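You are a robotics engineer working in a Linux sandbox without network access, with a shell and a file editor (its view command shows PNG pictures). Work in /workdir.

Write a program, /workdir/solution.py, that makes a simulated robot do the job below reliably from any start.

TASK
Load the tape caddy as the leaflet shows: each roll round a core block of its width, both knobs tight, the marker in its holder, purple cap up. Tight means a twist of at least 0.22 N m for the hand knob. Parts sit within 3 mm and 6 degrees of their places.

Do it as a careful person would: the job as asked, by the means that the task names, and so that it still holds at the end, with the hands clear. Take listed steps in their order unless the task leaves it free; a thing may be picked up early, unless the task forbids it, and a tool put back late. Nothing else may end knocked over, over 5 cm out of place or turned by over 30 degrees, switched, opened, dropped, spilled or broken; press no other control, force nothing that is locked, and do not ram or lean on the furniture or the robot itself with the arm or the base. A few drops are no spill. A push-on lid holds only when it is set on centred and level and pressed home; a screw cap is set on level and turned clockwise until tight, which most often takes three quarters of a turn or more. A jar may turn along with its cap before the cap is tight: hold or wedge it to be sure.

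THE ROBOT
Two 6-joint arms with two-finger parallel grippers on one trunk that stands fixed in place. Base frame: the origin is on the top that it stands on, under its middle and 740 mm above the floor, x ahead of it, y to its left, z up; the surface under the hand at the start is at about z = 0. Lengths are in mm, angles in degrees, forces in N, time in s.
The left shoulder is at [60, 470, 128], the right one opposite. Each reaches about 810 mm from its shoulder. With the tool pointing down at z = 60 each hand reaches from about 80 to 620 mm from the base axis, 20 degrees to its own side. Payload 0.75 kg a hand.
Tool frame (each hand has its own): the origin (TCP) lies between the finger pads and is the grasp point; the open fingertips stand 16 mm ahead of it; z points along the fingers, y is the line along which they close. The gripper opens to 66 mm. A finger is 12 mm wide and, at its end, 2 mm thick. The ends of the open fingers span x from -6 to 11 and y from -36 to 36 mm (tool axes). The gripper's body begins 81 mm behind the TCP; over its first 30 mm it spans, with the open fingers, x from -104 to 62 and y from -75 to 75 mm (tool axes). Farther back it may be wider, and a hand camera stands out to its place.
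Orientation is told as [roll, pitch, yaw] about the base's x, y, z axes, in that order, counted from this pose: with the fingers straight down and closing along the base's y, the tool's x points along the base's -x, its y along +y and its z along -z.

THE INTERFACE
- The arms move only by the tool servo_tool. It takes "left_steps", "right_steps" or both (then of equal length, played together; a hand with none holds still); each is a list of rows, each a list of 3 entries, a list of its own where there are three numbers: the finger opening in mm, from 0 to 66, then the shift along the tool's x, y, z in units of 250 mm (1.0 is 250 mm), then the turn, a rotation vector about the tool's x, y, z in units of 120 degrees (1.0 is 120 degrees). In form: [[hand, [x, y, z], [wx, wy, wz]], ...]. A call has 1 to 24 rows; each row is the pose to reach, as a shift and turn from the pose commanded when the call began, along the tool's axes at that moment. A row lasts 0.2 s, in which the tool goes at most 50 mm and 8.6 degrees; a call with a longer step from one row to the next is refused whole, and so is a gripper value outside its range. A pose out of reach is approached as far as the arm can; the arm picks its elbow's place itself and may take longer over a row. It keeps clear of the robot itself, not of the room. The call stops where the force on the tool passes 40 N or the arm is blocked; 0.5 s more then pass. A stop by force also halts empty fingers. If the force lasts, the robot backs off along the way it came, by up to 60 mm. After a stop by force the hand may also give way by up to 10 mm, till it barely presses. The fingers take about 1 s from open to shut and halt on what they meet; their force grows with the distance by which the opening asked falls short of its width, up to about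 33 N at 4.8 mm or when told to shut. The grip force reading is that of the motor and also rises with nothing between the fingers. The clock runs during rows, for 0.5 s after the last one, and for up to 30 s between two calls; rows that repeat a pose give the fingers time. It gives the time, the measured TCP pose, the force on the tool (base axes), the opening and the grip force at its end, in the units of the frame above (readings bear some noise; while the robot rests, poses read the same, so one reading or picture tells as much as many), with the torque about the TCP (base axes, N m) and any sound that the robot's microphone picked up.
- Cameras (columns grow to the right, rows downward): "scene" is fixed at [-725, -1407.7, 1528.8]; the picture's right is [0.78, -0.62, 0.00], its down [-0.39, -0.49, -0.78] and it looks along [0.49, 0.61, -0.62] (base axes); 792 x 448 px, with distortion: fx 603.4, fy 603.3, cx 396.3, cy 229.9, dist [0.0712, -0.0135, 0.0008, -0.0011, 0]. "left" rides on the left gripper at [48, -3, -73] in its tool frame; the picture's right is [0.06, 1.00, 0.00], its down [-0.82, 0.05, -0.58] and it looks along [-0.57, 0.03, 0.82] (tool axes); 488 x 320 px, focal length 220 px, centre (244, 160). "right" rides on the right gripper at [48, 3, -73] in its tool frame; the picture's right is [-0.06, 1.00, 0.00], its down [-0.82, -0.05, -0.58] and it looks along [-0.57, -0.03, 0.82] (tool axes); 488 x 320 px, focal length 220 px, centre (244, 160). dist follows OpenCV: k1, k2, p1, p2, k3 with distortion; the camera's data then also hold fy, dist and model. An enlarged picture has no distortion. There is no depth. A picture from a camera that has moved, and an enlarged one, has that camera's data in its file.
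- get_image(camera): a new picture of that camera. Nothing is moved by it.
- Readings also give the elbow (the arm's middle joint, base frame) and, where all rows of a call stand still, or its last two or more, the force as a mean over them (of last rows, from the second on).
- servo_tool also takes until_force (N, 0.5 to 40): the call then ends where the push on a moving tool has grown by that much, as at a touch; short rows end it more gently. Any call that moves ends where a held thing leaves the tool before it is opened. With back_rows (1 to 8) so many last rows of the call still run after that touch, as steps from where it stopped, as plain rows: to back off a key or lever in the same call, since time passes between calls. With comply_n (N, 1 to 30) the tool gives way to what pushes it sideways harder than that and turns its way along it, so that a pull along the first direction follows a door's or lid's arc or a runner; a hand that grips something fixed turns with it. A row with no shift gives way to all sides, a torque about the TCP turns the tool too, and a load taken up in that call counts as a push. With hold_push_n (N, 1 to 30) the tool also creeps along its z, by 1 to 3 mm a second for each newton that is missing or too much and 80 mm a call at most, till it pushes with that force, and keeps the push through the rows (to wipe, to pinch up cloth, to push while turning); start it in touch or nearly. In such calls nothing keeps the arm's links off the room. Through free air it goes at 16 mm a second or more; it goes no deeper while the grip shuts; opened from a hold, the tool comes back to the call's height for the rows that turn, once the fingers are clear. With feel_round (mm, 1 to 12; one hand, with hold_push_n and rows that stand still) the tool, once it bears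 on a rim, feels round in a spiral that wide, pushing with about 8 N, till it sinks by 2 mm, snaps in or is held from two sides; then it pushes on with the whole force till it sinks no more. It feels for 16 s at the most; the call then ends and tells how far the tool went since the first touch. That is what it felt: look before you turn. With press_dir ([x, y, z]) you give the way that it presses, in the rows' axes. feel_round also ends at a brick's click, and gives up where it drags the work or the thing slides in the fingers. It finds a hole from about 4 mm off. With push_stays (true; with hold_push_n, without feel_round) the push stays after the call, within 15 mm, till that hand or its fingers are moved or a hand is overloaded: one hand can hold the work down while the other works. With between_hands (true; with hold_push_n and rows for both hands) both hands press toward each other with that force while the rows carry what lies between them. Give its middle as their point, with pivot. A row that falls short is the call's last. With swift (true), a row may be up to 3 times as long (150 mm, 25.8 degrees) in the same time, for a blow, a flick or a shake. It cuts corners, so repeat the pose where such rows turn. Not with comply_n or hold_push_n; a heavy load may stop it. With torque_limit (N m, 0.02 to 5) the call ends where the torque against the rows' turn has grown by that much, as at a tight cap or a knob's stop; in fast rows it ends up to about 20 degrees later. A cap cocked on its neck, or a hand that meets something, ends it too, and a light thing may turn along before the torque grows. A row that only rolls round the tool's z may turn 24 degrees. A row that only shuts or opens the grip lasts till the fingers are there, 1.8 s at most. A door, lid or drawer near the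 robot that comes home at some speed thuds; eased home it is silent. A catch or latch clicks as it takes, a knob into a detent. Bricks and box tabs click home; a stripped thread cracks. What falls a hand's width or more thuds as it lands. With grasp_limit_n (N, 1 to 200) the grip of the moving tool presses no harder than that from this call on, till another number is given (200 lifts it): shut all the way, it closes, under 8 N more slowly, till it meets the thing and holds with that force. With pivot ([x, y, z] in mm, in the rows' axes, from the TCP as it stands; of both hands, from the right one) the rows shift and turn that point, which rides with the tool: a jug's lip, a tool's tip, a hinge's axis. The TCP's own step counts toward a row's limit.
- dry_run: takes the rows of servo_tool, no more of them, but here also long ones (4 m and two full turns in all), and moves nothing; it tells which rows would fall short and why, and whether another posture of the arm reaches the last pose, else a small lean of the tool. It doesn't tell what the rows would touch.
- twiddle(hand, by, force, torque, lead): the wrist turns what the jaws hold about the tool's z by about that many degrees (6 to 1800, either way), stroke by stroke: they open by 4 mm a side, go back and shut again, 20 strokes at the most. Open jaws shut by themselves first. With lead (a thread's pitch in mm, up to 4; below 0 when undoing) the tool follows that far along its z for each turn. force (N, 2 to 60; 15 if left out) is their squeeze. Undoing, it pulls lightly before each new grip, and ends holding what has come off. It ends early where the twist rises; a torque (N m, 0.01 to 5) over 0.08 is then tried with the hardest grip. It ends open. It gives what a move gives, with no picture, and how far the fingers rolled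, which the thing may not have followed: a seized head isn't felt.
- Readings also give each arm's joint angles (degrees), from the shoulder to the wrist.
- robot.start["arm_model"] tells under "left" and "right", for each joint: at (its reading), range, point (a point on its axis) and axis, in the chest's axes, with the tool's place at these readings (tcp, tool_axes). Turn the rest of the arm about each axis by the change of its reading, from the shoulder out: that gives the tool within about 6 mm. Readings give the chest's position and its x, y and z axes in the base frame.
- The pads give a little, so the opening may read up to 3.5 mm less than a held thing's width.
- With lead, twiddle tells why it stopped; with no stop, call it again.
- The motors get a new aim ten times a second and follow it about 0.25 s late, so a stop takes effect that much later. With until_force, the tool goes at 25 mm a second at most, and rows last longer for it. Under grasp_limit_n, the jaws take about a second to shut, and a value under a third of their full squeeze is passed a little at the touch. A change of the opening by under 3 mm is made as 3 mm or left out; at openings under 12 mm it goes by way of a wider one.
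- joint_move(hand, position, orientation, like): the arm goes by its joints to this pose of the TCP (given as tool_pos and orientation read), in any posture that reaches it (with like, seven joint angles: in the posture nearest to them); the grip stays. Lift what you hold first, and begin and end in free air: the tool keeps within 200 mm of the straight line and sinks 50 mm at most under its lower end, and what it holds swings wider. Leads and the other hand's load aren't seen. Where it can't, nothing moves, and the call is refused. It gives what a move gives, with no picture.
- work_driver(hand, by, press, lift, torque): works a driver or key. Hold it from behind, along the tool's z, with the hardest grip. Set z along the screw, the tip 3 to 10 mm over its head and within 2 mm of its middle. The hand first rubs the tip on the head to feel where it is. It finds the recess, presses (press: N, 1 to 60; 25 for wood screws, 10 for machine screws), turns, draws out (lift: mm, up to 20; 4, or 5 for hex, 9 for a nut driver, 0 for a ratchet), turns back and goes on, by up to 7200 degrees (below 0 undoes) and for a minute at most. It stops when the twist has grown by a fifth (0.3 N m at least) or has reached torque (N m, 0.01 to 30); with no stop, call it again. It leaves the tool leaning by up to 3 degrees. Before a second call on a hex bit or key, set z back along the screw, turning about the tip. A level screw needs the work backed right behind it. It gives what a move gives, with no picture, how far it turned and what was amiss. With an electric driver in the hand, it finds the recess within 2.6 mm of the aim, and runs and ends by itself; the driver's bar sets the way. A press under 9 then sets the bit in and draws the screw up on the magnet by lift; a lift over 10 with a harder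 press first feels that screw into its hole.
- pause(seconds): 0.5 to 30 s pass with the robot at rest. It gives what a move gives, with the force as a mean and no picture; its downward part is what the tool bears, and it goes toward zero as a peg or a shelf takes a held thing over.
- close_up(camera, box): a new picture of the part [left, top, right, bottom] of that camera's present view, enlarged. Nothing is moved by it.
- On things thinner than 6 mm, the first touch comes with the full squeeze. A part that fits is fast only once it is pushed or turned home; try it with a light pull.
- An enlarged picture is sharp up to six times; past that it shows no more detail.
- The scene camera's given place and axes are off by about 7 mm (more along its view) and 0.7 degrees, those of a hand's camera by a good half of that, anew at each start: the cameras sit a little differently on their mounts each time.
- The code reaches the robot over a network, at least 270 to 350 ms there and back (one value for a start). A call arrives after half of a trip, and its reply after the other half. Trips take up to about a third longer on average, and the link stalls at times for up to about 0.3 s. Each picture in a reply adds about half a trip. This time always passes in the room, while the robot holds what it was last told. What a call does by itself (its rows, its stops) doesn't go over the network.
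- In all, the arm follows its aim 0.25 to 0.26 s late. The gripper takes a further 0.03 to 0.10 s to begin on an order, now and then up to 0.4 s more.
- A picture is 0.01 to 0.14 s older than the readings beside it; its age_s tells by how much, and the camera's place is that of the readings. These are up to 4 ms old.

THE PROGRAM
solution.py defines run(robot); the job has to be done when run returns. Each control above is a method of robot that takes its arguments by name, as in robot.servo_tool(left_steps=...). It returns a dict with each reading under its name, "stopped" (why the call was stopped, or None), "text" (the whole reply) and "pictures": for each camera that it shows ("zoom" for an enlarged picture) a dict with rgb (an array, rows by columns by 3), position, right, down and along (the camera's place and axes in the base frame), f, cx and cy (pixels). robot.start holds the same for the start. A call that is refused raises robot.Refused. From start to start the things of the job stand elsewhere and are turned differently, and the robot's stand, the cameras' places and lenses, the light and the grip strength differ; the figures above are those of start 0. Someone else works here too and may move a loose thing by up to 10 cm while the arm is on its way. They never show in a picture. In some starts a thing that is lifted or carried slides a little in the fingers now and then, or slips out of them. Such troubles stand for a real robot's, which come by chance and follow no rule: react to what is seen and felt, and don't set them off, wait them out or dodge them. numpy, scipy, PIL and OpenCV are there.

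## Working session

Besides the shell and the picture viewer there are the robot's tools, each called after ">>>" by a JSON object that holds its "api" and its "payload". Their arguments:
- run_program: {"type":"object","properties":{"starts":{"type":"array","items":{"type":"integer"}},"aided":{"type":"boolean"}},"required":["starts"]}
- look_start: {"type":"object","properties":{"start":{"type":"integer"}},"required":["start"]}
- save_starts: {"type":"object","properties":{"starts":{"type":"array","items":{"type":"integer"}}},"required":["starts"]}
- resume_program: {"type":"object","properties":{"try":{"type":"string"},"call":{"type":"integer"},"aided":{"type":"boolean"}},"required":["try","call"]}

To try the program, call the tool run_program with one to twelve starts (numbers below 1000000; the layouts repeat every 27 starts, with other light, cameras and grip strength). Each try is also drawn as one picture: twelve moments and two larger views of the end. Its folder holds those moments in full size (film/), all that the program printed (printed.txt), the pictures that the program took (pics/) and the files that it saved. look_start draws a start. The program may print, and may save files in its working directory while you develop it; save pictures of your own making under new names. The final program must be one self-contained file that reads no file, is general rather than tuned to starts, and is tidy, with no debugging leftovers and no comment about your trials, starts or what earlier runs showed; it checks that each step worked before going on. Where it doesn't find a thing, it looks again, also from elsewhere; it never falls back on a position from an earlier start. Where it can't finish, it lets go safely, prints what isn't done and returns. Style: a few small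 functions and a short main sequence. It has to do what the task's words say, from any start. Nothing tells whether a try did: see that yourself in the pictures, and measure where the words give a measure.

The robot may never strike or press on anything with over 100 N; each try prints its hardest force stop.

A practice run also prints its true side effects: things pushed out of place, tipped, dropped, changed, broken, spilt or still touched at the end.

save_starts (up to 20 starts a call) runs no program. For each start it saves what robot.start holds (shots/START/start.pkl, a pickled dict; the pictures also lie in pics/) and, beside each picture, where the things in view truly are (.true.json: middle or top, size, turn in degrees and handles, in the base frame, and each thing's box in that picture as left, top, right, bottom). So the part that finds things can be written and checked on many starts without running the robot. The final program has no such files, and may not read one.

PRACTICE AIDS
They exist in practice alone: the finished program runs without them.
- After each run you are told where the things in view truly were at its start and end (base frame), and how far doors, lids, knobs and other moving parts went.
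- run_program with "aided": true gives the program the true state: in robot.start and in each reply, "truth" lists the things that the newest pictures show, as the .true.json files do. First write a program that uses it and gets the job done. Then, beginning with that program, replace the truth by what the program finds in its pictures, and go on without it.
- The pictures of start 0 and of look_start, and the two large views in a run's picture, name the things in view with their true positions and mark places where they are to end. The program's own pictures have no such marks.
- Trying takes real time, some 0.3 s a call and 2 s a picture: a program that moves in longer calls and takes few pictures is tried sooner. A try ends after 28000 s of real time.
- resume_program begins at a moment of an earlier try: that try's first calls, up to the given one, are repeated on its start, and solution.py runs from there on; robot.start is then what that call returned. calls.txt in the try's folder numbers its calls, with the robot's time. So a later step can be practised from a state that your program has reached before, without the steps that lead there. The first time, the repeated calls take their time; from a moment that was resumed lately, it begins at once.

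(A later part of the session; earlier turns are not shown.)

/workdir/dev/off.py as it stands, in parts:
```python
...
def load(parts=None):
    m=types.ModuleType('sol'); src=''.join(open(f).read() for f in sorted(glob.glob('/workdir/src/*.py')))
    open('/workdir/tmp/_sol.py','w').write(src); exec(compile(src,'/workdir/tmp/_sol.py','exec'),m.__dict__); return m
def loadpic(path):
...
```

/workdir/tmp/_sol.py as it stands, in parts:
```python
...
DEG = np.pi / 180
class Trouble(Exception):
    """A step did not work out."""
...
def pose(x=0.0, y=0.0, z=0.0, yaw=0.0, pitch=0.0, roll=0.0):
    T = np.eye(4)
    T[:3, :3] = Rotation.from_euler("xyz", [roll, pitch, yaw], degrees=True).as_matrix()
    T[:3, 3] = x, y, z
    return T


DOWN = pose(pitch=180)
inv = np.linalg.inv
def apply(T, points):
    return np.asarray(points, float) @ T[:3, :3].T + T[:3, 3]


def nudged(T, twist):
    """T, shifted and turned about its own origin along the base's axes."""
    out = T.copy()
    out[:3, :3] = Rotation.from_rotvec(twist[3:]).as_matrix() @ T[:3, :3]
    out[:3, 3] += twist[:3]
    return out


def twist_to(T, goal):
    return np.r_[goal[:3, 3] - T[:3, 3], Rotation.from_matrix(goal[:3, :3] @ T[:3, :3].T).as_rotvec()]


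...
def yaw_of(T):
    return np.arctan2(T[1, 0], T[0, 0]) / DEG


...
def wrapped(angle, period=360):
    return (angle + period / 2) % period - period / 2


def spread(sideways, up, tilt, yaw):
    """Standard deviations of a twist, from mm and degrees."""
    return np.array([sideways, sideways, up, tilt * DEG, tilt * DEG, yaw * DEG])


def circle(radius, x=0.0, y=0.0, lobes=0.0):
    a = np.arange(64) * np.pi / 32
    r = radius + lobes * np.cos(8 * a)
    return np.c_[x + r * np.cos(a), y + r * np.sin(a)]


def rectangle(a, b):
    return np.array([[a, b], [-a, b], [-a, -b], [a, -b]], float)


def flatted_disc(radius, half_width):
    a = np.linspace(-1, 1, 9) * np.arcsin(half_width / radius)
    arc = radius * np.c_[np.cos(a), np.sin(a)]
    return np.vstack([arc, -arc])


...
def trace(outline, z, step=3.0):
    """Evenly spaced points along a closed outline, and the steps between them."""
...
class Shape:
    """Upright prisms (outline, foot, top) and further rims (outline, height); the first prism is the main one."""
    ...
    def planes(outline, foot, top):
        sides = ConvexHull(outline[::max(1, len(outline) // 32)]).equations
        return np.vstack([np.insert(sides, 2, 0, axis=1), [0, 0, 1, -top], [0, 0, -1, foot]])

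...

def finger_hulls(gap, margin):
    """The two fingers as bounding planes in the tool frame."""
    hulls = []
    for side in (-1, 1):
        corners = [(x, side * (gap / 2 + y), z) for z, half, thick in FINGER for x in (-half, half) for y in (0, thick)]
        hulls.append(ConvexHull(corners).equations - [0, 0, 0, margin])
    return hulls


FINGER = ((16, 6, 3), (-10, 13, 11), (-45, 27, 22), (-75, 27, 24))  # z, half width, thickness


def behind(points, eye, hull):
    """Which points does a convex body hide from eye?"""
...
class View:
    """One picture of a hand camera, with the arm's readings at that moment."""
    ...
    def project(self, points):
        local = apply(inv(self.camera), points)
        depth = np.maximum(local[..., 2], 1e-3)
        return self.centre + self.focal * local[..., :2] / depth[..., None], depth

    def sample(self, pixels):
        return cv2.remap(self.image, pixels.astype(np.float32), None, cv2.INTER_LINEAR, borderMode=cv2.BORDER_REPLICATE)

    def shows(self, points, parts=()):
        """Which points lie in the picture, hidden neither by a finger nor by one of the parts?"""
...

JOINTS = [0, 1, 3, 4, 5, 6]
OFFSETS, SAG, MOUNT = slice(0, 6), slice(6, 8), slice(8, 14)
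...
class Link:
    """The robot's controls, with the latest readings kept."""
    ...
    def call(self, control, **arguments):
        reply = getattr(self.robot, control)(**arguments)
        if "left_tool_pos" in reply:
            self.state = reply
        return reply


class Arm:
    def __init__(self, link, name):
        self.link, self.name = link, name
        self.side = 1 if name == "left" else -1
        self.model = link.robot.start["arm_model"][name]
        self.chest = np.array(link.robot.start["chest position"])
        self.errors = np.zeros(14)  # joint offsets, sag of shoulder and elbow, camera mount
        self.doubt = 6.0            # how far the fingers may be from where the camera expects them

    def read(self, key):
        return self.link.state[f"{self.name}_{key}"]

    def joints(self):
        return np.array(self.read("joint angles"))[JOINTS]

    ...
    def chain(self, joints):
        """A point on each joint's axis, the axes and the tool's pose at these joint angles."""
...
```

View /workdir/tmp/m.png

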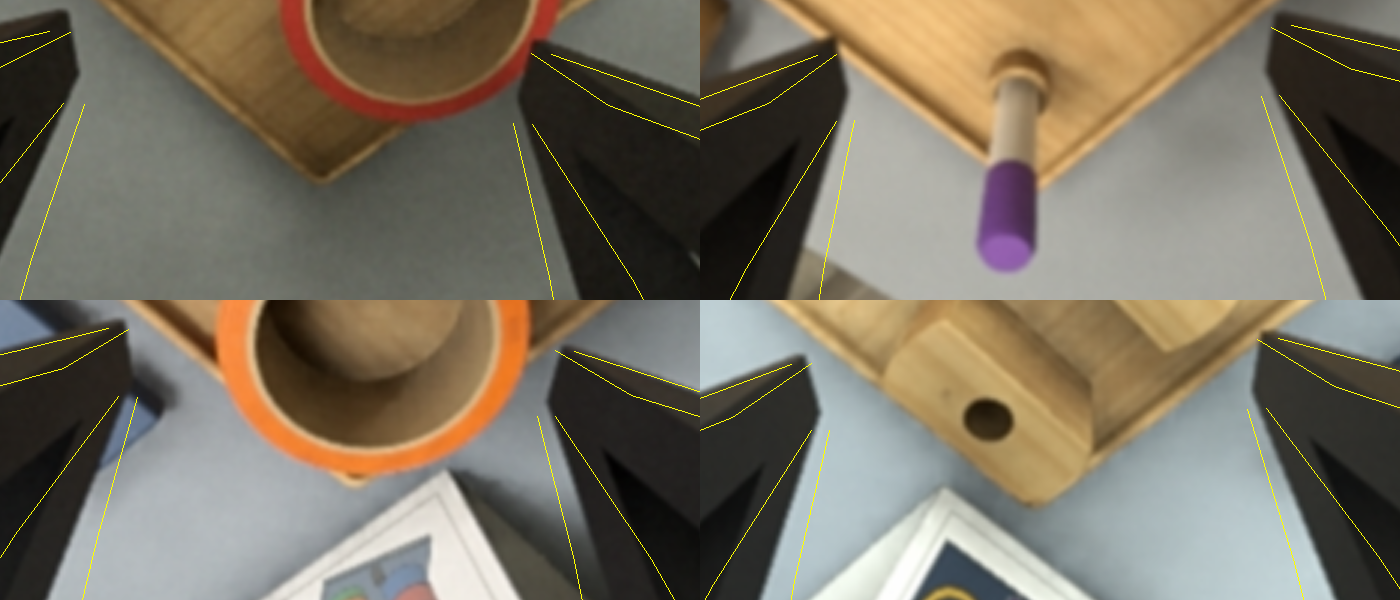

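```bash
cd /workdir; cat >> src/b_models.py <<'EOF'

def block(name, height):
    return Shape(name, [(flatted_disc(36.5, 16.8), 0, height - 0.4)], [(circle(8.3), height)], 180, WOOD)


def roll(name, diameter, height, colour):
    rims = [(circle(40.7), height - 0.2), (circle(37.9), height - 0.2)]
    return Shape(name, [(circle(diameter / 2 - 0.2), 0, height - 0.5)], rims, 0, colour)


def tray():
    shape = Shape("tray", [(rectangle(124, 179), 0, 12)], period=180, colour=WOOD)
    walls = [rectangle(3, 180) + (x, 0) for x in (-122, 122)] + [rectangle(125, 3) + (0, y) for y in (-177, 177)]
    shape.hulls = [shape.planes(wall, 0, 15) for wall in walls]
    return shape


ROD_X, ROD_Y, HOLDER_X = 18.1, 75.0, -58.0
PLATE_TOP, SHOULDER_TOP, STUD_TOP, HOLDER_TOP, TRAY_FLOOR = 17.0, 121.0, 143.0, 47.0, 6.0

WOOD = (205, 160, 100)
CADDY = Shape("caddy", [(rectangle(79.5, 139.5), 0, 16.7), (circle(13.7, HOLDER_X), 17, 46.7)]
              + [(circle(radius, ROD_X, y), foot, top) for y in (-ROD_Y, ROD_Y)
                 for radius, foot, top in ((7.9, 17, 118.8), (3.7, 121, 142.1))], period=360, colour=(75, 100, 135))
TRAY = tray()
THICK, THIN = block("thick core block", 50), block("thin core block", 25)
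BLUE, GREEN = roll("blue tape", 102, 50, (65, 100, 185)), roll("green tape", 104, 25, (45, 135, 65))
RED, ORANGE = roll("red tape", 98, 50, (190, 60, 50)), roll("orange tape", 100, 50, (230, 120, 35))
YELLOW = roll("yellow tape", 102, 25, (215, 175, 30))
YOKE = Shape("yoke", [(rectangle(96.8, 15.9), 0, 13.6)], [(circle(4.6, x), 14) for x in (-ROD_Y, ROD_Y)], 180, (75, 75, 75))
KNOB = Shape("hand knob", [(circle(16.05, lobes=0.9), 6, 20.5)], period=45, colour=(205, 75, 65))
MARKER = Shape("marker", [(circle(9.0), 78, 117), (circle(8.5), 0, 78)], colour=(125, 70, 170))
ROLLS = (BLUE, GREEN, RED, ORANGE, YELLOW)

EOF
python3 - <<'EOF'
import re
p='/workdir/src/c_vision.py'; s=open(p).read()
s=s.replace("(x, side * (gap / 2 + y), z) for","(PAD_X + x, side * (gap / 2 + y), z) for")
s=s.replace("\n\nFINGER = ((16, 6, 3), (-10, 13, 11), (-45, 27, 22), (-75, 27, 24))  # z, half width, thickness\n","")
s=s.replace("def finger_hulls","FINGER = ((16, 6, 3), (-10, 13, 11), (-45, 25, 22), (-75, 25, 24))  # z, half width, thickness\nPAD_X = 2.5\n\n\ndef finger_hulls")
open(p,'w').write(s)
EOF
cat > src/d_search.py <<'EOF'

# ---------------------------------------------------------------- finding things

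def likeness(colours, reference):
    """1 for the reference's tint, falling to 0 for other tints, whatever the brightness."""
    tint = [np.asarray(c) / (np.max(c, axis=-1, keepdims=True) + 1) for c in (colours, reference)]
    return np.exp(-((tint[0] - tint[1]) ** 2).sum(-1) / 0.25 ** 2)


def face_points(shape):
    """Points on the top face of a shape."""
    rim = trace(shape.outline, shape.top)[0]
    rim = rim[::max(1, len(rim) // 24)]
    return rim * [0.9, 0.9, 1] if shape in ROLLS else rim * [0.7, 0.7, 1]


def plan_maps(views, grid, colour):
    """Over a grid of points: edge strength in eight directions, and likeness to a colour."""
    maps, count = np.zeros((9,) + grid.shape[:2], np.float32), np.full(grid.shape[:2], 0.3, np.float32)
    for view in views:
        near = np.linalg.norm(grid[..., :2] - view.camera[:2, 3], axis=2) < 1.6 * view.camera[2, 3] + 50
        seen = near.copy()
        seen[near] = view.shows(grid[near])
        plan = cv2.GaussianBlur(view.sample(view.project(grid)[0]), (0, 0), 0.8)
        dx, dy = np.gradient(plan / 1.0, axis=(0, 1))
        slopes = np.array([np.linalg.norm(dx * np.cos(a) + dy * np.sin(a), axis=2) for a in np.arange(8) * np.pi / 8])
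        slopes /= np.maximum(slopes.max(0), 0.04 * (plan.mean(2) + 40))
        maps[:8] += seen * (slopes ** 2 - np.roll(slopes, 4, axis=0) ** 2)
        maps[8] += seen * likeness(plan, colour)
        count += seen
    return maps / count


def candidates(views, shape, area, level, count):
    """The likeliest poses of a shape within area (x and y from, to), where level(points) is the surface's height."""
    cell = 4.0 if shape in (CADDY, TRAY) else 2.0
    grid = np.stack(np.meshgrid(np.arange(*area[:2], cell), np.arange(*area[2:], cell), [0.0], indexing="ij"), -1)[:, :, 0]
    grid[..., 2] = level(grid) + shape.top
    on_top = np.flatnonzero(np.abs(shape.points[:, 2] - shape.top) < 1.5)
    on_top = on_top[::max(1, len(on_top) // 70)]
    radius = np.linalg.norm(shape.outline, axis=1).max()
    pad, size = int(radius / cell) + 2, grid.shape[:2]
    maps = np.pad(plan_maps(views, grid, shape.colour), ((0, 0), (pad, pad), (pad, pad)))
    best, best_yaw = np.full(size, -9.0), np.zeros(size)
    for yaw in np.arange(0, shape.period or 1, 1.5 * cell / radius / DEG) - (90 if shape is CADDY else 0):
        T, score = pose(yaw=yaw), np.zeros(size, np.float32)
        steps = apply(T, shape.steps[on_top])
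        directions = np.round(np.arctan2(steps[:, 0], -steps[:, 1]) / np.pi * 8).astype(int) % 8
        face = face_points(shape)
        for layers, points, weight in ((directions, shape.points[on_top], 1.0), ([8] * len(face), face, 0.4)):
            for layer, (i, j) in zip(layers, np.round(apply(T, points)[:, :2] / cell).astype(int) + pad):
                score += maps[layer, i:i + size[0], j:j + size[1]] * np.float32(weight / len(points))
        best_yaw[score > best] = yaw
        best = np.maximum(best, score)
    found = []
    for _ in range(count):
        at = np.unravel_index(best.argmax(), size)
        found.append(pose(*grid[at][:2], grid[at][2] - shape.top, best_yaw[at]))
        best[np.linalg.norm(grid[..., :2] - grid[at][:2], axis=2) < 20] = -9
    return found


def face_colour(views, part, others):
    """The median colour of the part's top face, or None where no view shows it."""
    points = apply(part.pose, face_points(part.shape))
    colours = [view.sample(view.project(points)[0][None])[0][view.shows(points, others)] for view in views]
    return np.median(np.vstack(colours), axis=0) if sum(map(len, colours)) >= 6 else None

EOF
sed -i 's/period=360, colour=(75/period=180, colour=(75/; ' src/b_models.py
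cat >> src/e_arm.py <<'EOF'
    def look(self):
        return View(self, self.link.call("get_image", camera=self.name)["pictures"][self.name])

    def rows(self, poses, gap=None):
        """The rows that lead through these true poses."""
        back = inv(self.tool())
        shifts = [twist_to(np.eye(4), back @ T) for T in poses]
        gap = self.asked_gap if gap is None else gap
        return {f"{self.name}_steps": [[gap, list(s[:3] / 250), list(s[3:] / DEG / 120)] for s in shifts]}

    def follow(self, poses, gap=None, **options):
        if gap is not None:
            self.asked_gap = gap
        reply = self.link.call("servo_tool", **self.rows(poses), **options)
        if self.held:
            self.held.pose = self.tool() @ self.grip
        if reply["stopped"]: note("stopped", self.name, reply["stopped"], self.tool()[:3, 3])  #DBG
        return reply["stopped"]

    def path(self, goal, step=40.0, turn=8.0):
        """Poses on the straight way to goal; the wrist turns the way round that its joint allows."""
        start = self.tool()
        first, last = (wrapped(yaw_of(T @ DOWN) + 40 * self.side) for T in (start, goal))
        rest = twist_to(start, nudged(goal, np.r_[0, 0, 0, 0, 0, (first - last) * DEG]))
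        angle = abs(last - first) + np.linalg.norm(rest[3:]) / DEG
        count = int(max(np.linalg.norm(rest[:3]) / step, angle / turn)) + 1
        return [nudged(nudged(start, t * rest), np.r_[0, 0, 0, 0, 0, t * (last - first) * DEG])
                for t in np.arange(1, count + 1) / count]

    def move(self, goal, gap=None, step=40.0):
        while True:
            poses = self.path(goal, step)
            stopped = self.follow(poses[:20] + poses[:20][-1:], gap)
            if stopped:
                raise Trouble(f"the {self.name} arm was stopped: {stopped}")
            if len(poses) <= 20:
                return
            if np.linalg.norm(twist_to(self.tool(), poses[19]) / spread(60, 60, 20, 20)) > 1:
                raise Trouble(f"the {self.name} arm fell short")

    def settle(self, goal, within=0.7, gap=None, tries=8):
        """Come to goal with every joint moving as it will on the way down, so that friction is taken up."""
        for attempt in range(tries):
            tool = self.tool()
            error = twist_to(tool, goal)
            if attempt and (np.abs(error) < spread(within, 2.5, 0.6, 0.5 * within + 0.1)).all():
                break
            points, axes, _ = self.chain(self.joints())
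            rates = np.vstack([np.cross(axes, tool[:3, 3] - points).T, axes.T])
            sinking = np.linalg.lstsq(rates, [0, 0, -1, 0, 0, 0], rcond=None)[0] / DEG
            senses = np.where(np.abs(sinking) > 0.02, np.sign(sinking), 1)
            back = -rates @ (senses * [0.6, 2.2, 1.8, 1.0, 1.3, 1.0] * DEG)
            back[2] = max(back[2], 18)
            aim = nudged(tool, error * (1 if attempt < 2 else 0.7))
            stopped = self.follow([nudged(aim, back * k) for k in (0.7, 1, 1, 0.7, 0.4, 0.2, 0, 0)], gap)
            if stopped:
                raise Trouble(f"the {self.name} arm was stopped: {stopped}")
        note("settle", attempt, twist_to(self.tool(), goal) / spread(1, 1, 1, 1))  #DBG

    def reaches(self, goal):
        poses = self.path(goal, 200, 45)
        return "fall short" not in self.link.call("dry_run", **self.rows(poses))["text"]

EOF
python3 - <<'EOF'
p='/workdir/src/e_arm.py'; s=open(p).read()
s=s.replace("expects them\n","expects them\n        self.asked_gap, self.held, self.grip = OPEN, None, None\n")
s=s.replace("JOINTS = [0","OPEN = 66.0\nJOINTS = [0")
open(p,'w').write(s)
EOF
cat > dev/dbg.py <<'EOF'
# ---- dev only
import pickle, time, traceback
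_out=[]; _link=[None]
def note(*a):
    with np.printoptions(precision=2,suppress=True,linewidth=200):
        _out.append(f"[{_link[0].n if _link[0] else 0} {_link[0].t if _link[0] else 0:.0f}] "+' '.join(f'{x:.2f}' if isinstance(x,float) else str(x) for x in a))
class Log:
    def __init__(s,robot):
        s.r=robot; s.log=[]; s.Refused=robot.Refused; s.start=robot.start; s.n=0; s.t=0; s.add('start',{},robot.start); _link[0]=s; s.snaps={}
    def add(s,n,k,r):
        d={a:b for a,b in r.items() if a not in('pictures',)}
        d['pictures']={c:{a:b for a,b in p.items() if a!='rgb'} for c,p in r.get('pictures',{}).items()}
        s.log.append((n,k,d)); s.t=r.get('t',s.t)
    def __getattr__(s,n):
        def f(**k):
            r=getattr(s.r,n)(**k); s.n+=1; s.add(n,k,r); return r
        return f
def dev_wrap(fn):
    def run(robot):
        rb=Log(robot)
        try: fn(rb)
        except Exception: note(traceback.format_exc()); print(traceback.format_exc()[-600:])
        finally:
            pickle.dump(rb.log,open('log.pkl','wb')); pickle.dump(rb.snaps,open('snaps.pkl','wb')); open('out.txt','w').write('\n'.join(_out)+'\n')
    return run
EOF
cat > dev/build.py <<'EOF'
# build.py [final | experiment.py]
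import sys,glob
src=''.join(open(f).read() for f in sorted(glob.glob('/workdir/src/*.py')))
if sys.argv[1:]==['final']:
    src=''.join(l for l in src.splitlines(True) if '#DBG' not in l)
else:
    src+=open('/workdir/dev/dbg.py').read()+''.join(open(f).read() for f in sys.argv[1:])+'\nrun=dev_wrap(run)\n'
compile(src,'solution.py','exec'); open('/workdir/solution.py','w').write(src.rstrip()+'\n')
EOF
sed -i "s/    open('\/workdir\/tmp\/_sol.py'/    m.note=lambda *a:None; open('\/workdir\/tmp\/_sol.py'/" dev/off.py
cat > dev/e5.py <<'EOF'
CADDY_LOOKS = ((250, 90, 250, 0, 0), (330, 150, 240, 70, 0), (390, 100, 210, 90, 0), (390, 70, 200, 125, 0), (380, 160, 220, 90, -20), (350, 50, 200, 45, 0), (270, 10, 190, -10, 0), (240, 40, 210, 20, 15))
SURVEY_LOOKS = ((200, 130, 250, -10, 0), (190, 290, 280, 0, 0), (320, 290, 280, 0, 0), (430, 330, 230, 0, 0), (340, 310, 260, -85, 0), (310, 400, 260, 100, 0), (330, 300, 260, 165, 0))
def run(robot):
    link=Link(robot); L,R=Arm(link,'left'),Arm(link,'right')
    L.move(pose(250,350,280)@DOWN)
    for a in (R,L):
        for x,y,z,yaw,p in CADDY_LOOKS+SURVEY_LOOKS:
            G=pose(x,a.side*y,z,-a.side*yaw,p)@DOWN; a.move(G); a.look(); note(a.name,twist_to(a.tool(),G)/spread(1,1,1,1),a.joints())
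        a.move(pose(250,a.side*350,280)@DOWN)
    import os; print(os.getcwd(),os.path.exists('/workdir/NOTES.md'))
EOF
python3 dev/build.py dev/e5.py
```

```text
(no output)
```

>>> {"api": "run_program", "payload": {"starts": [2,7,12,10], "aided": true}}

```text
start 2: the program ran to its end; ended at 111 s after 67 calls; force stops 0; side effects: none; picture: runs/008_start2/film.png
truly, at the start (base frame, mm): caddy base middle [390.0, -11.0, 72.0], turned -90.0 degrees; thick core block middle [141.0, -246.0, 25.0], turned 66.0 degrees; blue court tape middle [256.0, 245.0, 31.0], turned -93.0 degrees; thin core block middle [446.0, -235.0, 19.0], turned -90.0 degrees; green court tape middle [319.0, 361.0, 19.0], turned -93.0 degrees; thick core block middle [310.0, -235.0, 31.0], turned -90.0 degrees; red court tape middle [452.0, 354.0, 31.0], turned -93.0 degrees; thick core block middle [514.0, -235.0, 31.0], turned -90.0 degrees; orange court tape middle [486.0, 232.0, 31.0], turned -93.0 degrees; thin core block middle [378.0, -235.0, 19.0], turned -90.0 degrees; yellow court tape middle [371.0, 239.0, 19.0], turned -93.0 degrees; carrying yoke middle [311.0, -327.0, 13.0], turned 177.0 degrees; chalk marker middle [508.0, -380.0, 65.0], turned -90.0 degrees; hand knob middle [213.0, -446.0, 11.0], turned -47.0 degrees; hand knob middle [155.0, -375.0, 11.0], turned -100.0 degrees; parts tray middle [378.0, -300.0, 13.0], turned -90.0 degrees
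truly, at the end (base frame, mm): caddy base middle [390.0, -11.0, 72.0], turned -90.0 degrees; blue court tape middle [256.0, 245.0, 31.0], turned -93.0 degrees; thin core block middle [446.0, -235.0, 19.0], turned -90.0 degrees; green court tape middle [319.0, 361.0, 19.0], turned -93.0 degrees; thick core block middle [310.0, -235.0, 31.0], turned -90.0 degrees; red court tape middle [452.0, 354.0, 31.0], turned -93.0 degrees; thick core block middle [514.0, -235.0, 31.0], turned -90.0 degrees; orange court tape middle [486.0, 232.0, 31.0], turned -93.0 degrees; thin core block middle [378.0, -235.0, 19.0], turned -90.0 degrees; yellow court tape middle [371.0, 239.0, 19.0], turned -93.0 degrees; carrying yoke middle [311.0, -327.0, 13.0], turned 177.0 degrees; chalk marker middle [508.0, -380.0, 65.0], turned -90.0 degrees; hand knob middle [213.0, -446.0, 11.0], turned -47.0 degrees; hand knob middle [155.0, -375.0, 11.0], turned -100.0 degrees; parts tray middle [378.0, -300.0, 13.0], turned -90.0 degrees; parts tray middle [374.0, 298.0, 8.0], turned -93.0 degrees
/workdir/runs/008_start2 True

start 7: the program ran to its end; ended at 106 s after 67 calls; force stops 0; side effects: none; picture: runs/008_start7/film.png
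truly, at the start (base frame, mm): caddy base middle [388.0, -14.0, 72.0], turned -90.0 degrees; thick core block middle [137.0, -310.0, 25.0], turned 6.0 degrees; blue court tape middle [247.0, 242.0, 31.0], turned -92.0 degrees; thin core block middle [446.0, -235.0, 19.0], turned -90.0 degrees; green court tape middle [308.0, 360.0, 19.0], turned -92.0 degrees; thick core block middle [310.0, -235.0, 31.0], turned -90.0 degrees; red court tape middle [441.0, 355.0, 31.0], turned -92.0 degrees; thick core block middle [514.0, -235.0, 31.0], turned -90.0 degrees; orange court tape middle [477.0, 234.0, 31.0], turned -92.0 degrees; thin core block middle [378.0, -235.0, 19.0], turned -90.0 degrees; yellow court tape middle [362.0, 238.0, 19.0], turned -92.0 degrees; carrying yoke middle [333.0, -353.0, 13.0], turned 168.0 degrees; chalk marker middle [508.0, -380.0, 65.0], turned -90.0 degrees; hand knob middle [330.0, -458.0, 11.0], turned -83.0 degrees; hand knob middle [267.0, -465.0, 11.0], turned 165.0 degrees; parts tray middle [378.0, -300.0, 13.0], turned -90.0 degrees
truly, at the end (base frame, mm): caddy base middle [388.0, -14.0, 72.0], turned -90.0 degrees; thick core block middle [137.0, -310.0, 25.0], turned 6.0 degrees; blue court tape middle [247.0, 242.0, 31.0], turned -92.0 degrees; thin core block middle [446.0, -235.0, 19.0], turned -90.0 degrees; green court tape middle [308.0, 360.0, 19.0], turned -92.0 degrees; thick core block middle [310.0, -235.0, 31.0], turned -90.0 degrees; red court tape middle [441.0, 355.0, 31.0], turned -92.0 degrees; thick core block middle [514.0, -235.0, 31.0], turned -90.0 degrees; orange court tape middle [477.0, 234.0, 31.0], turned -92.0 degrees; thin core block middle [378.0, -235.0, 19.0], turned -90.0 degrees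; yellow court tape middle [362.0, 238.0, 19.0], turned -92.0 degrees; carrying yoke middle [333.0, -353.0, 13.0], turned 168.0 degrees; chalk marker middle [508.0, -380.0, 65.0], turned -90.0 degrees; hand knob middle [330.0, -458.0, 11.0], turned -83.0 degrees; hand knob middle [267.0, -465.0, 11.0], turned 165.0 degrees; parts tray middle [364.0, 298.0, 8.0], turned -92.0 degrees
/workdir/runs/008_start7 True

start 12: the program ran to its end; ended at 113 s after 67 calls; force stops 0; side effects: none; picture: runs/008_start12/film.png
truly, at the start (base frame, mm): caddy base middle [387.0, -15.0, 72.0], turned -90.0 degrees; thick core block middle [148.0, -239.0, 25.0], turned 111.0 degrees; blue court tape middle [267.0, 238.0, 31.0], turned -85.0 degrees; thin core block middle [446.0, -235.0, 19.0], turned -90.0 degrees; green court tape middle [314.0, 363.0, 19.0], turned -85.0 degrees; thick core block middle [281.0, -244.0, 31.0], turned -122.0 degrees; red court tape middle [446.0, 373.0, 31.0], turned -85.0 degrees; thick core block middle [514.0, -235.0, 31.0], turned -90.0 degrees; orange court tape middle [496.0, 257.0, 31.0], turned -85.0 degrees; thin core block middle [378.0, -235.0, 19.0], turned -90.0 degrees; yellow court tape middle [381.0, 248.0, 19.0], turned -85.0 degrees; carrying yoke middle [348.0, -318.0, 13.0], turned 0.0 degrees; chalk marker middle [508.0, -380.0, 65.0], turned -90.0 degrees; hand knob middle [305.0, -461.0, 11.0], turned 141.0 degrees; parts tray middle [378.0, -300.0, 13.0], turned -90.0 degrees; parts tray middle [376.0, 307.0, 8.0], turned -85.0 degrees
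truly, at the end (base frame, mm): caddy base middle [387.0, -15.0, 72.0], turned -90.0 degrees; thick core block middle [148.0, -239.0, 25.0], turned 111.0 degrees; blue court tape middle [267.0, 238.0, 31.0], turned -85.0 degrees; thin core block middle [446.0, -235.0, 19.0], turned -90.0 degrees; green court tape middle [314.0, 363.0, 19.0], turned -85.0 degrees; thick core block middle [281.0, -244.0, 31.0], turned -122.0 degrees; red court tape middle [446.0, 373.0, 31.0], turned -85.0 degrees; thick core block middle [514.0, -235.0, 31.0], turned -90.0 degrees; orange court tape middle [496.0, 257.0, 31.0], turned -85.0 degrees; thin core block middle [378.0, -235.0, 19.0], turned -90.0 degrees; yellow court tape middle [381.0, 248.0, 19.0], turned -85.0 degrees; carrying yoke middle [348.0, -318.0, 13.0], turned 0.0 degrees; chalk marker middle [508.0, -380.0, 65.0], turned -90.0 degrees; hand knob middle [135.0, -350.0, 11.0], turned 48.0 degrees; hand knob middle [305.0, -461.0, 11.0], turned 141.0 degrees; parts tray middle [376.0, 307.0, 8.0], turned -85.0 degrees
/workdir/runs/008_start12 True

start 10: the program ran to its end; ended at 115 s after 67 calls; force stops 0; side effects: none; picture: runs/008_start10/film.png
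truly, at the start (base frame, mm): caddy base middle [394.0, -12.0, 72.0], turned -88.0 degrees; blue court tape middle [264.0, 241.0, 31.0], turned -91.0 degrees; thin core block middle [446.0, -235.0, 19.0], turned -90.0 degrees; green court tape middle [324.0, 360.0, 19.0], turned -91.0 degrees; thick core block middle [305.0, -212.0, 31.0], turned -177.0 degrees; red court tape middle [457.0, 357.0, 31.0], turned -91.0 degrees; thick core block middle [514.0, -235.0, 31.0], turned -90.0 degrees; orange court tape middle [494.0, 236.0, 31.0], turned -91.0 degrees; thin core block middle [378.0, -235.0, 19.0], turned -90.0 degrees; yellow court tape middle [379.0, 238.0, 19.0], turned -91.0 degrees; carrying yoke middle [351.0, -375.0, 13.0], turned 172.0 degrees; chalk marker middle [508.0, -380.0, 65.0], turned -90.0 degrees; hand knob middle [214.0, -472.0, 11.0], turned 50.0 degrees; hand knob middle [300.0, -462.0, 11.0], turned 168.0 degrees; parts tray middle [378.0, -300.0, 13.0], turned -90.0 degrees; parts tray middle [381.0, 298.0, 8.0], turned -91.0 degrees
truly, at the end (base frame, mm): caddy base middle [394.0, -12.0, 72.0], turned -88.0 degrees; thick core block middle [142.0, -271.0, 25.0], turned -116.0 degrees; blue court tape middle [264.0, 241.0, 31.0], turned -91.0 degrees; thin core block middle [446.0, -235.0, 19.0], turned -90.0 degrees; green court tape middle [324.0, 360.0, 19.0], turned -91.0 degrees; thick core block middle [305.0, -212.0, 31.0], turned -177.0 degrees; red court tape middle [457.0, 357.0, 31.0], turned -91.0 degrees; thick core block middle [514.0, -235.0, 31.0], turned -90.0 degrees; orange court tape middle [494.0, 236.0, 31.0], turned -91.0 degrees; thin core block middle [378.0, -235.0, 19.0], turned -90.0 degrees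; yellow court tape middle [379.0, 238.0, 19.0], turned -91.0 degrees; carrying yoke middle [351.0, -375.0, 13.0], turned 172.0 degrees; chalk marker middle [508.0, -380.0, 65.0], turned -90.0 degrees; hand knob middle [214.0, -472.0, 11.0], turned 50.0 degrees; hand knob middle [300.0, -462.0, 11.0], turned 168.0 degrees; parts tray middle [378.0, -300.0, 13.0], turned -90.0 degrees
/workdir/runs/008_start10 True
```

```bash
cd /workdir && ls -R src dev | head -80 && wc -l src/*.py && cat src/a_head.py src/b_models.py
```

```text
dev:
a1.py
a2.py
a3.py
a4.py
a5.py
b1.py
b2.py
base0.py
build.py
dbg.py
e1.py
e2.py
e3.py
e4.py
e5.py
mont.py
off.py
vis0.py

src:
a_head.py
b_models.py
c_vision.py
d_search.py
e_arm.py
f_calib.py
   99 src/a_head.py
   69 src/b_models.py
  123 src/c_vision.py
   68 src/d_search.py
  137 src/e_arm.py
   35 src/f_calib.py
  531 total
"""Load the tape caddy as its leaflet shows.

Every part has a wire model that is matched to the edges in the hand cameras' pictures.
The arms' reading errors are first calibrated on the caddy. Each arm reaches only its own
rod, so a part for the far rod is handed over by way of a free spot on the table.
Lengths are in mm, poses are 4 x 4 matrices, small motions are twists (shift, rotation vector).
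"""
import cv2
import numpy as np
from scipy.spatial import ConvexHull
from scipy.spatial.transform import Rotation

DEG = np.pi / 180


class Trouble(Exception):
    """A step did not work out."""


# ---------------------------------------------------------------- geometry

def pose(x=0.0, y=0.0, z=0.0, yaw=0.0, pitch=0.0, roll=0.0):
    T = np.eye(4)
    T[:3, :3] = Rotation.from_euler("xyz", [roll, pitch, yaw], degrees=True).as_matrix()
    T[:3, 3] = x, y, z
    return T


DOWN = pose(pitch=180)
inv = np.linalg.inv


def apply(T, points):
    return np.asarray(points, float) @ T[:3, :3].T + T[:3, 3]


def nudged(T, twist):
    """T, shifted and turned about its own origin along the base's axes."""
    out = T.copy()
    out[:3, :3] = Rotation.from_rotvec(twist[3:]).as_matrix() @ T[:3, :3]
    out[:3, 3] += twist[:3]
    return out


def twist_to(T, goal):
    return np.r_[goal[:3, 3] - T[:3, 3], Rotation.from_matrix(goal[:3, :3] @ T[:3, :3].T).as_rotvec()]


def turn_about(point, axis, angle):
    T = nudged(np.eye(4), np.r_[0, 0, 0, axis * angle])
    T[:3, 3] = point - T[:3, :3] @ point
    return T


def yaw_of(T):
    return np.arctan2(T[1, 0], T[0, 0]) / DEG


def tilt_of(T):
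    return np.arccos(np.clip(T[2, 2], -1, 1)) / DEG


def wrapped(angle, period=360):
    return (angle + period / 2) % period - period / 2


def spread(sideways, up, tilt, yaw):
    """Standard deviations of a twist, from mm and degrees."""
    return np.array([sideways, sideways, up, tilt * DEG, tilt * DEG, yaw * DEG])


def circle(radius, x=0.0, y=0.0, lobes=0.0):
    a = np.arange(64) * np.pi / 32
    r = radius + lobes * np.cos(8 * a)
    return np.c_[x + r * np.cos(a), y + r * np.sin(a)]


def rectangle(a, b):
    return np.array([[a, b], [-a, b], [-a, -b], [a, -b]], float)


def flatted_disc(radius, half_width):
    a = np.linspace(-1, 1, 9) * np.arcsin(half_width / radius)
    arc = radius * np.c_[np.cos(a), np.sin(a)]
    return np.vstack([arc, -arc])


def at_height(outline, z):
    return np.c_[outline, np.full(len(outline), z)]


def trace(outline, z, step=3.0):
    """Evenly spaced points along a closed outline, and the steps between them."""
    closed = at_height(np.vstack([outline, outline[:1]]), z)
    run = np.r_[0, np.cumsum(np.linalg.norm(np.diff(closed, axis=0), axis=1))]
    marks = np.linspace(0, run[-1], max(24, int(run[-1] / step)) + 1)
    ends = np.stack([np.interp(marks, run, c) for c in closed.T], 1)
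    return (ends[1:] + ends[:-1]) / 2, np.diff(ends, axis=0)


# ---------------------------------------------------------------- the parts

class Shape:
    """Upright prisms (outline, foot, top) and further rims (outline, height); the first prism is the main one."""

    def __init__(self, name, prisms, rims=(), period=0, colour=None):
        self.name, self.prisms, self.period, self.colour = name, prisms, period, colour
        self.outline, _, self.top = prisms[0]
        self.rims = [(outline, top) for outline, _, top in prisms] + list(rims)
        self.points, self.steps = (np.vstack(v) for v in zip(*(trace(*rim) for rim in self.rims)))
        self.hulls = [self.planes(*prism) for prism in prisms]

    @staticmethod
    def planes(outline, foot, top):
        sides = ConvexHull(outline[::max(1, len(outline) // 32)]).equations
        return np.vstack([np.insert(sides, 2, 0, axis=1), [0, 0, 1, -top], [0, 0, -1, foot]])

    def edges(self, eye):
        """Points on the rims and on the upright contours as seen from eye, with the steps along them."""
        points, steps = [self.points], [self.steps]
        for outline, foot, top in self.prisms:
            side, sight = np.roll(outline, -1, 0) - outline, eye[:2] - outline
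            facing = side[:, 1] * sight[:, 0] > side[:, 0] * sight[:, 1]
            heights = np.arange(top - 2, foot + 2, -2.0)
            for corner in outline[facing != np.roll(facing, 1)]:
                points.append(np.c_[np.tile(corner, (len(heights), 1)), heights])
                steps.append(np.tile([0, 0, 2.0], (len(heights), 1)))
        return np.vstack(points), np.vstack(steps)


class Part:
    def __init__(self, shape, where):
        self.shape, self.pose = shape, where


def block(name, height):
    return Shape(name, [(flatted_disc(36.5, 16.8), 0, height - 0.4)], [(circle(8.3), height)], 180, WOOD)


def roll(name, diameter, height, colour):
    rims = [(circle(40.7), height - 0.2), (circle(37.9), height - 0.2)]
    return Shape(name, [(circle(diameter / 2 - 0.2), 0, height - 0.5)], rims, 0, colour)


def tray():
    shape = Shape("tray", [(rectangle(124, 179), 0, 12)], period=180, colour=WOOD)
    walls = [rectangle(3, 180) + (x, 0) for x in (-122, 122)] + [rectangle(125, 3) + (0, y) for y in (-177, 177)]
    shape.hulls = [shape.planes(wall, 0, 15) for wall in walls]
    return shape


ROD_X, ROD_Y, HOLDER_X = 18.1, 75.0, -58.0
PLATE_TOP, SHOULDER_TOP, STUD_TOP, HOLDER_TOP, TRAY_FLOOR = 17.0, 121.0, 143.0, 47.0, 6.0

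WOOD = (205, 160, 100)
CADDY = Shape("caddy", [(rectangle(79.5, 139.5), 0, 16.7), (circle(13.7, HOLDER_X), 17, 46.7)]
              + [(circle(radius, ROD_X, y), foot, top) for y in (-ROD_Y, ROD_Y)
                 for radius, foot, top in ((7.9, 17, 118.8), (3.7, 121, 142.1))], period=180, colour=(75, 100, 135))
TRAY = tray()
THICK, THIN = block("thick core block", 50), block("thin core block", 25)
BLUE, GREEN = roll("blue tape", 102, 50, (65, 100, 185)), roll("green tape", 104, 25, (45, 135, 65))
RED, ORANGE = roll("red tape", 98, 50, (190, 60, 50)), roll("orange tape", 100, 50, (230, 120, 35))
YELLOW = roll("yellow tape", 102, 25, (215, 175, 30))
YOKE = Shape("yoke", [(rectangle(96.8, 15.9), 0, 13.6)], [(circle(4.6, x), 14) for x in (-ROD_Y, ROD_Y)], 180, (75, 75, 75))
KNOB = Shape("hand knob", [(circle(16.05, lobes=0.9), 6, 20.5)], period=45, colour=(205, 75, 65))
MARKER = Shape("marker", [(circle(9.0), 78, 117), (circle(8.5), 0, 78)], colour=(125, 70, 170))
ROLLS = (BLUE, GREEN, RED, ORANGE, YELLOW)
```

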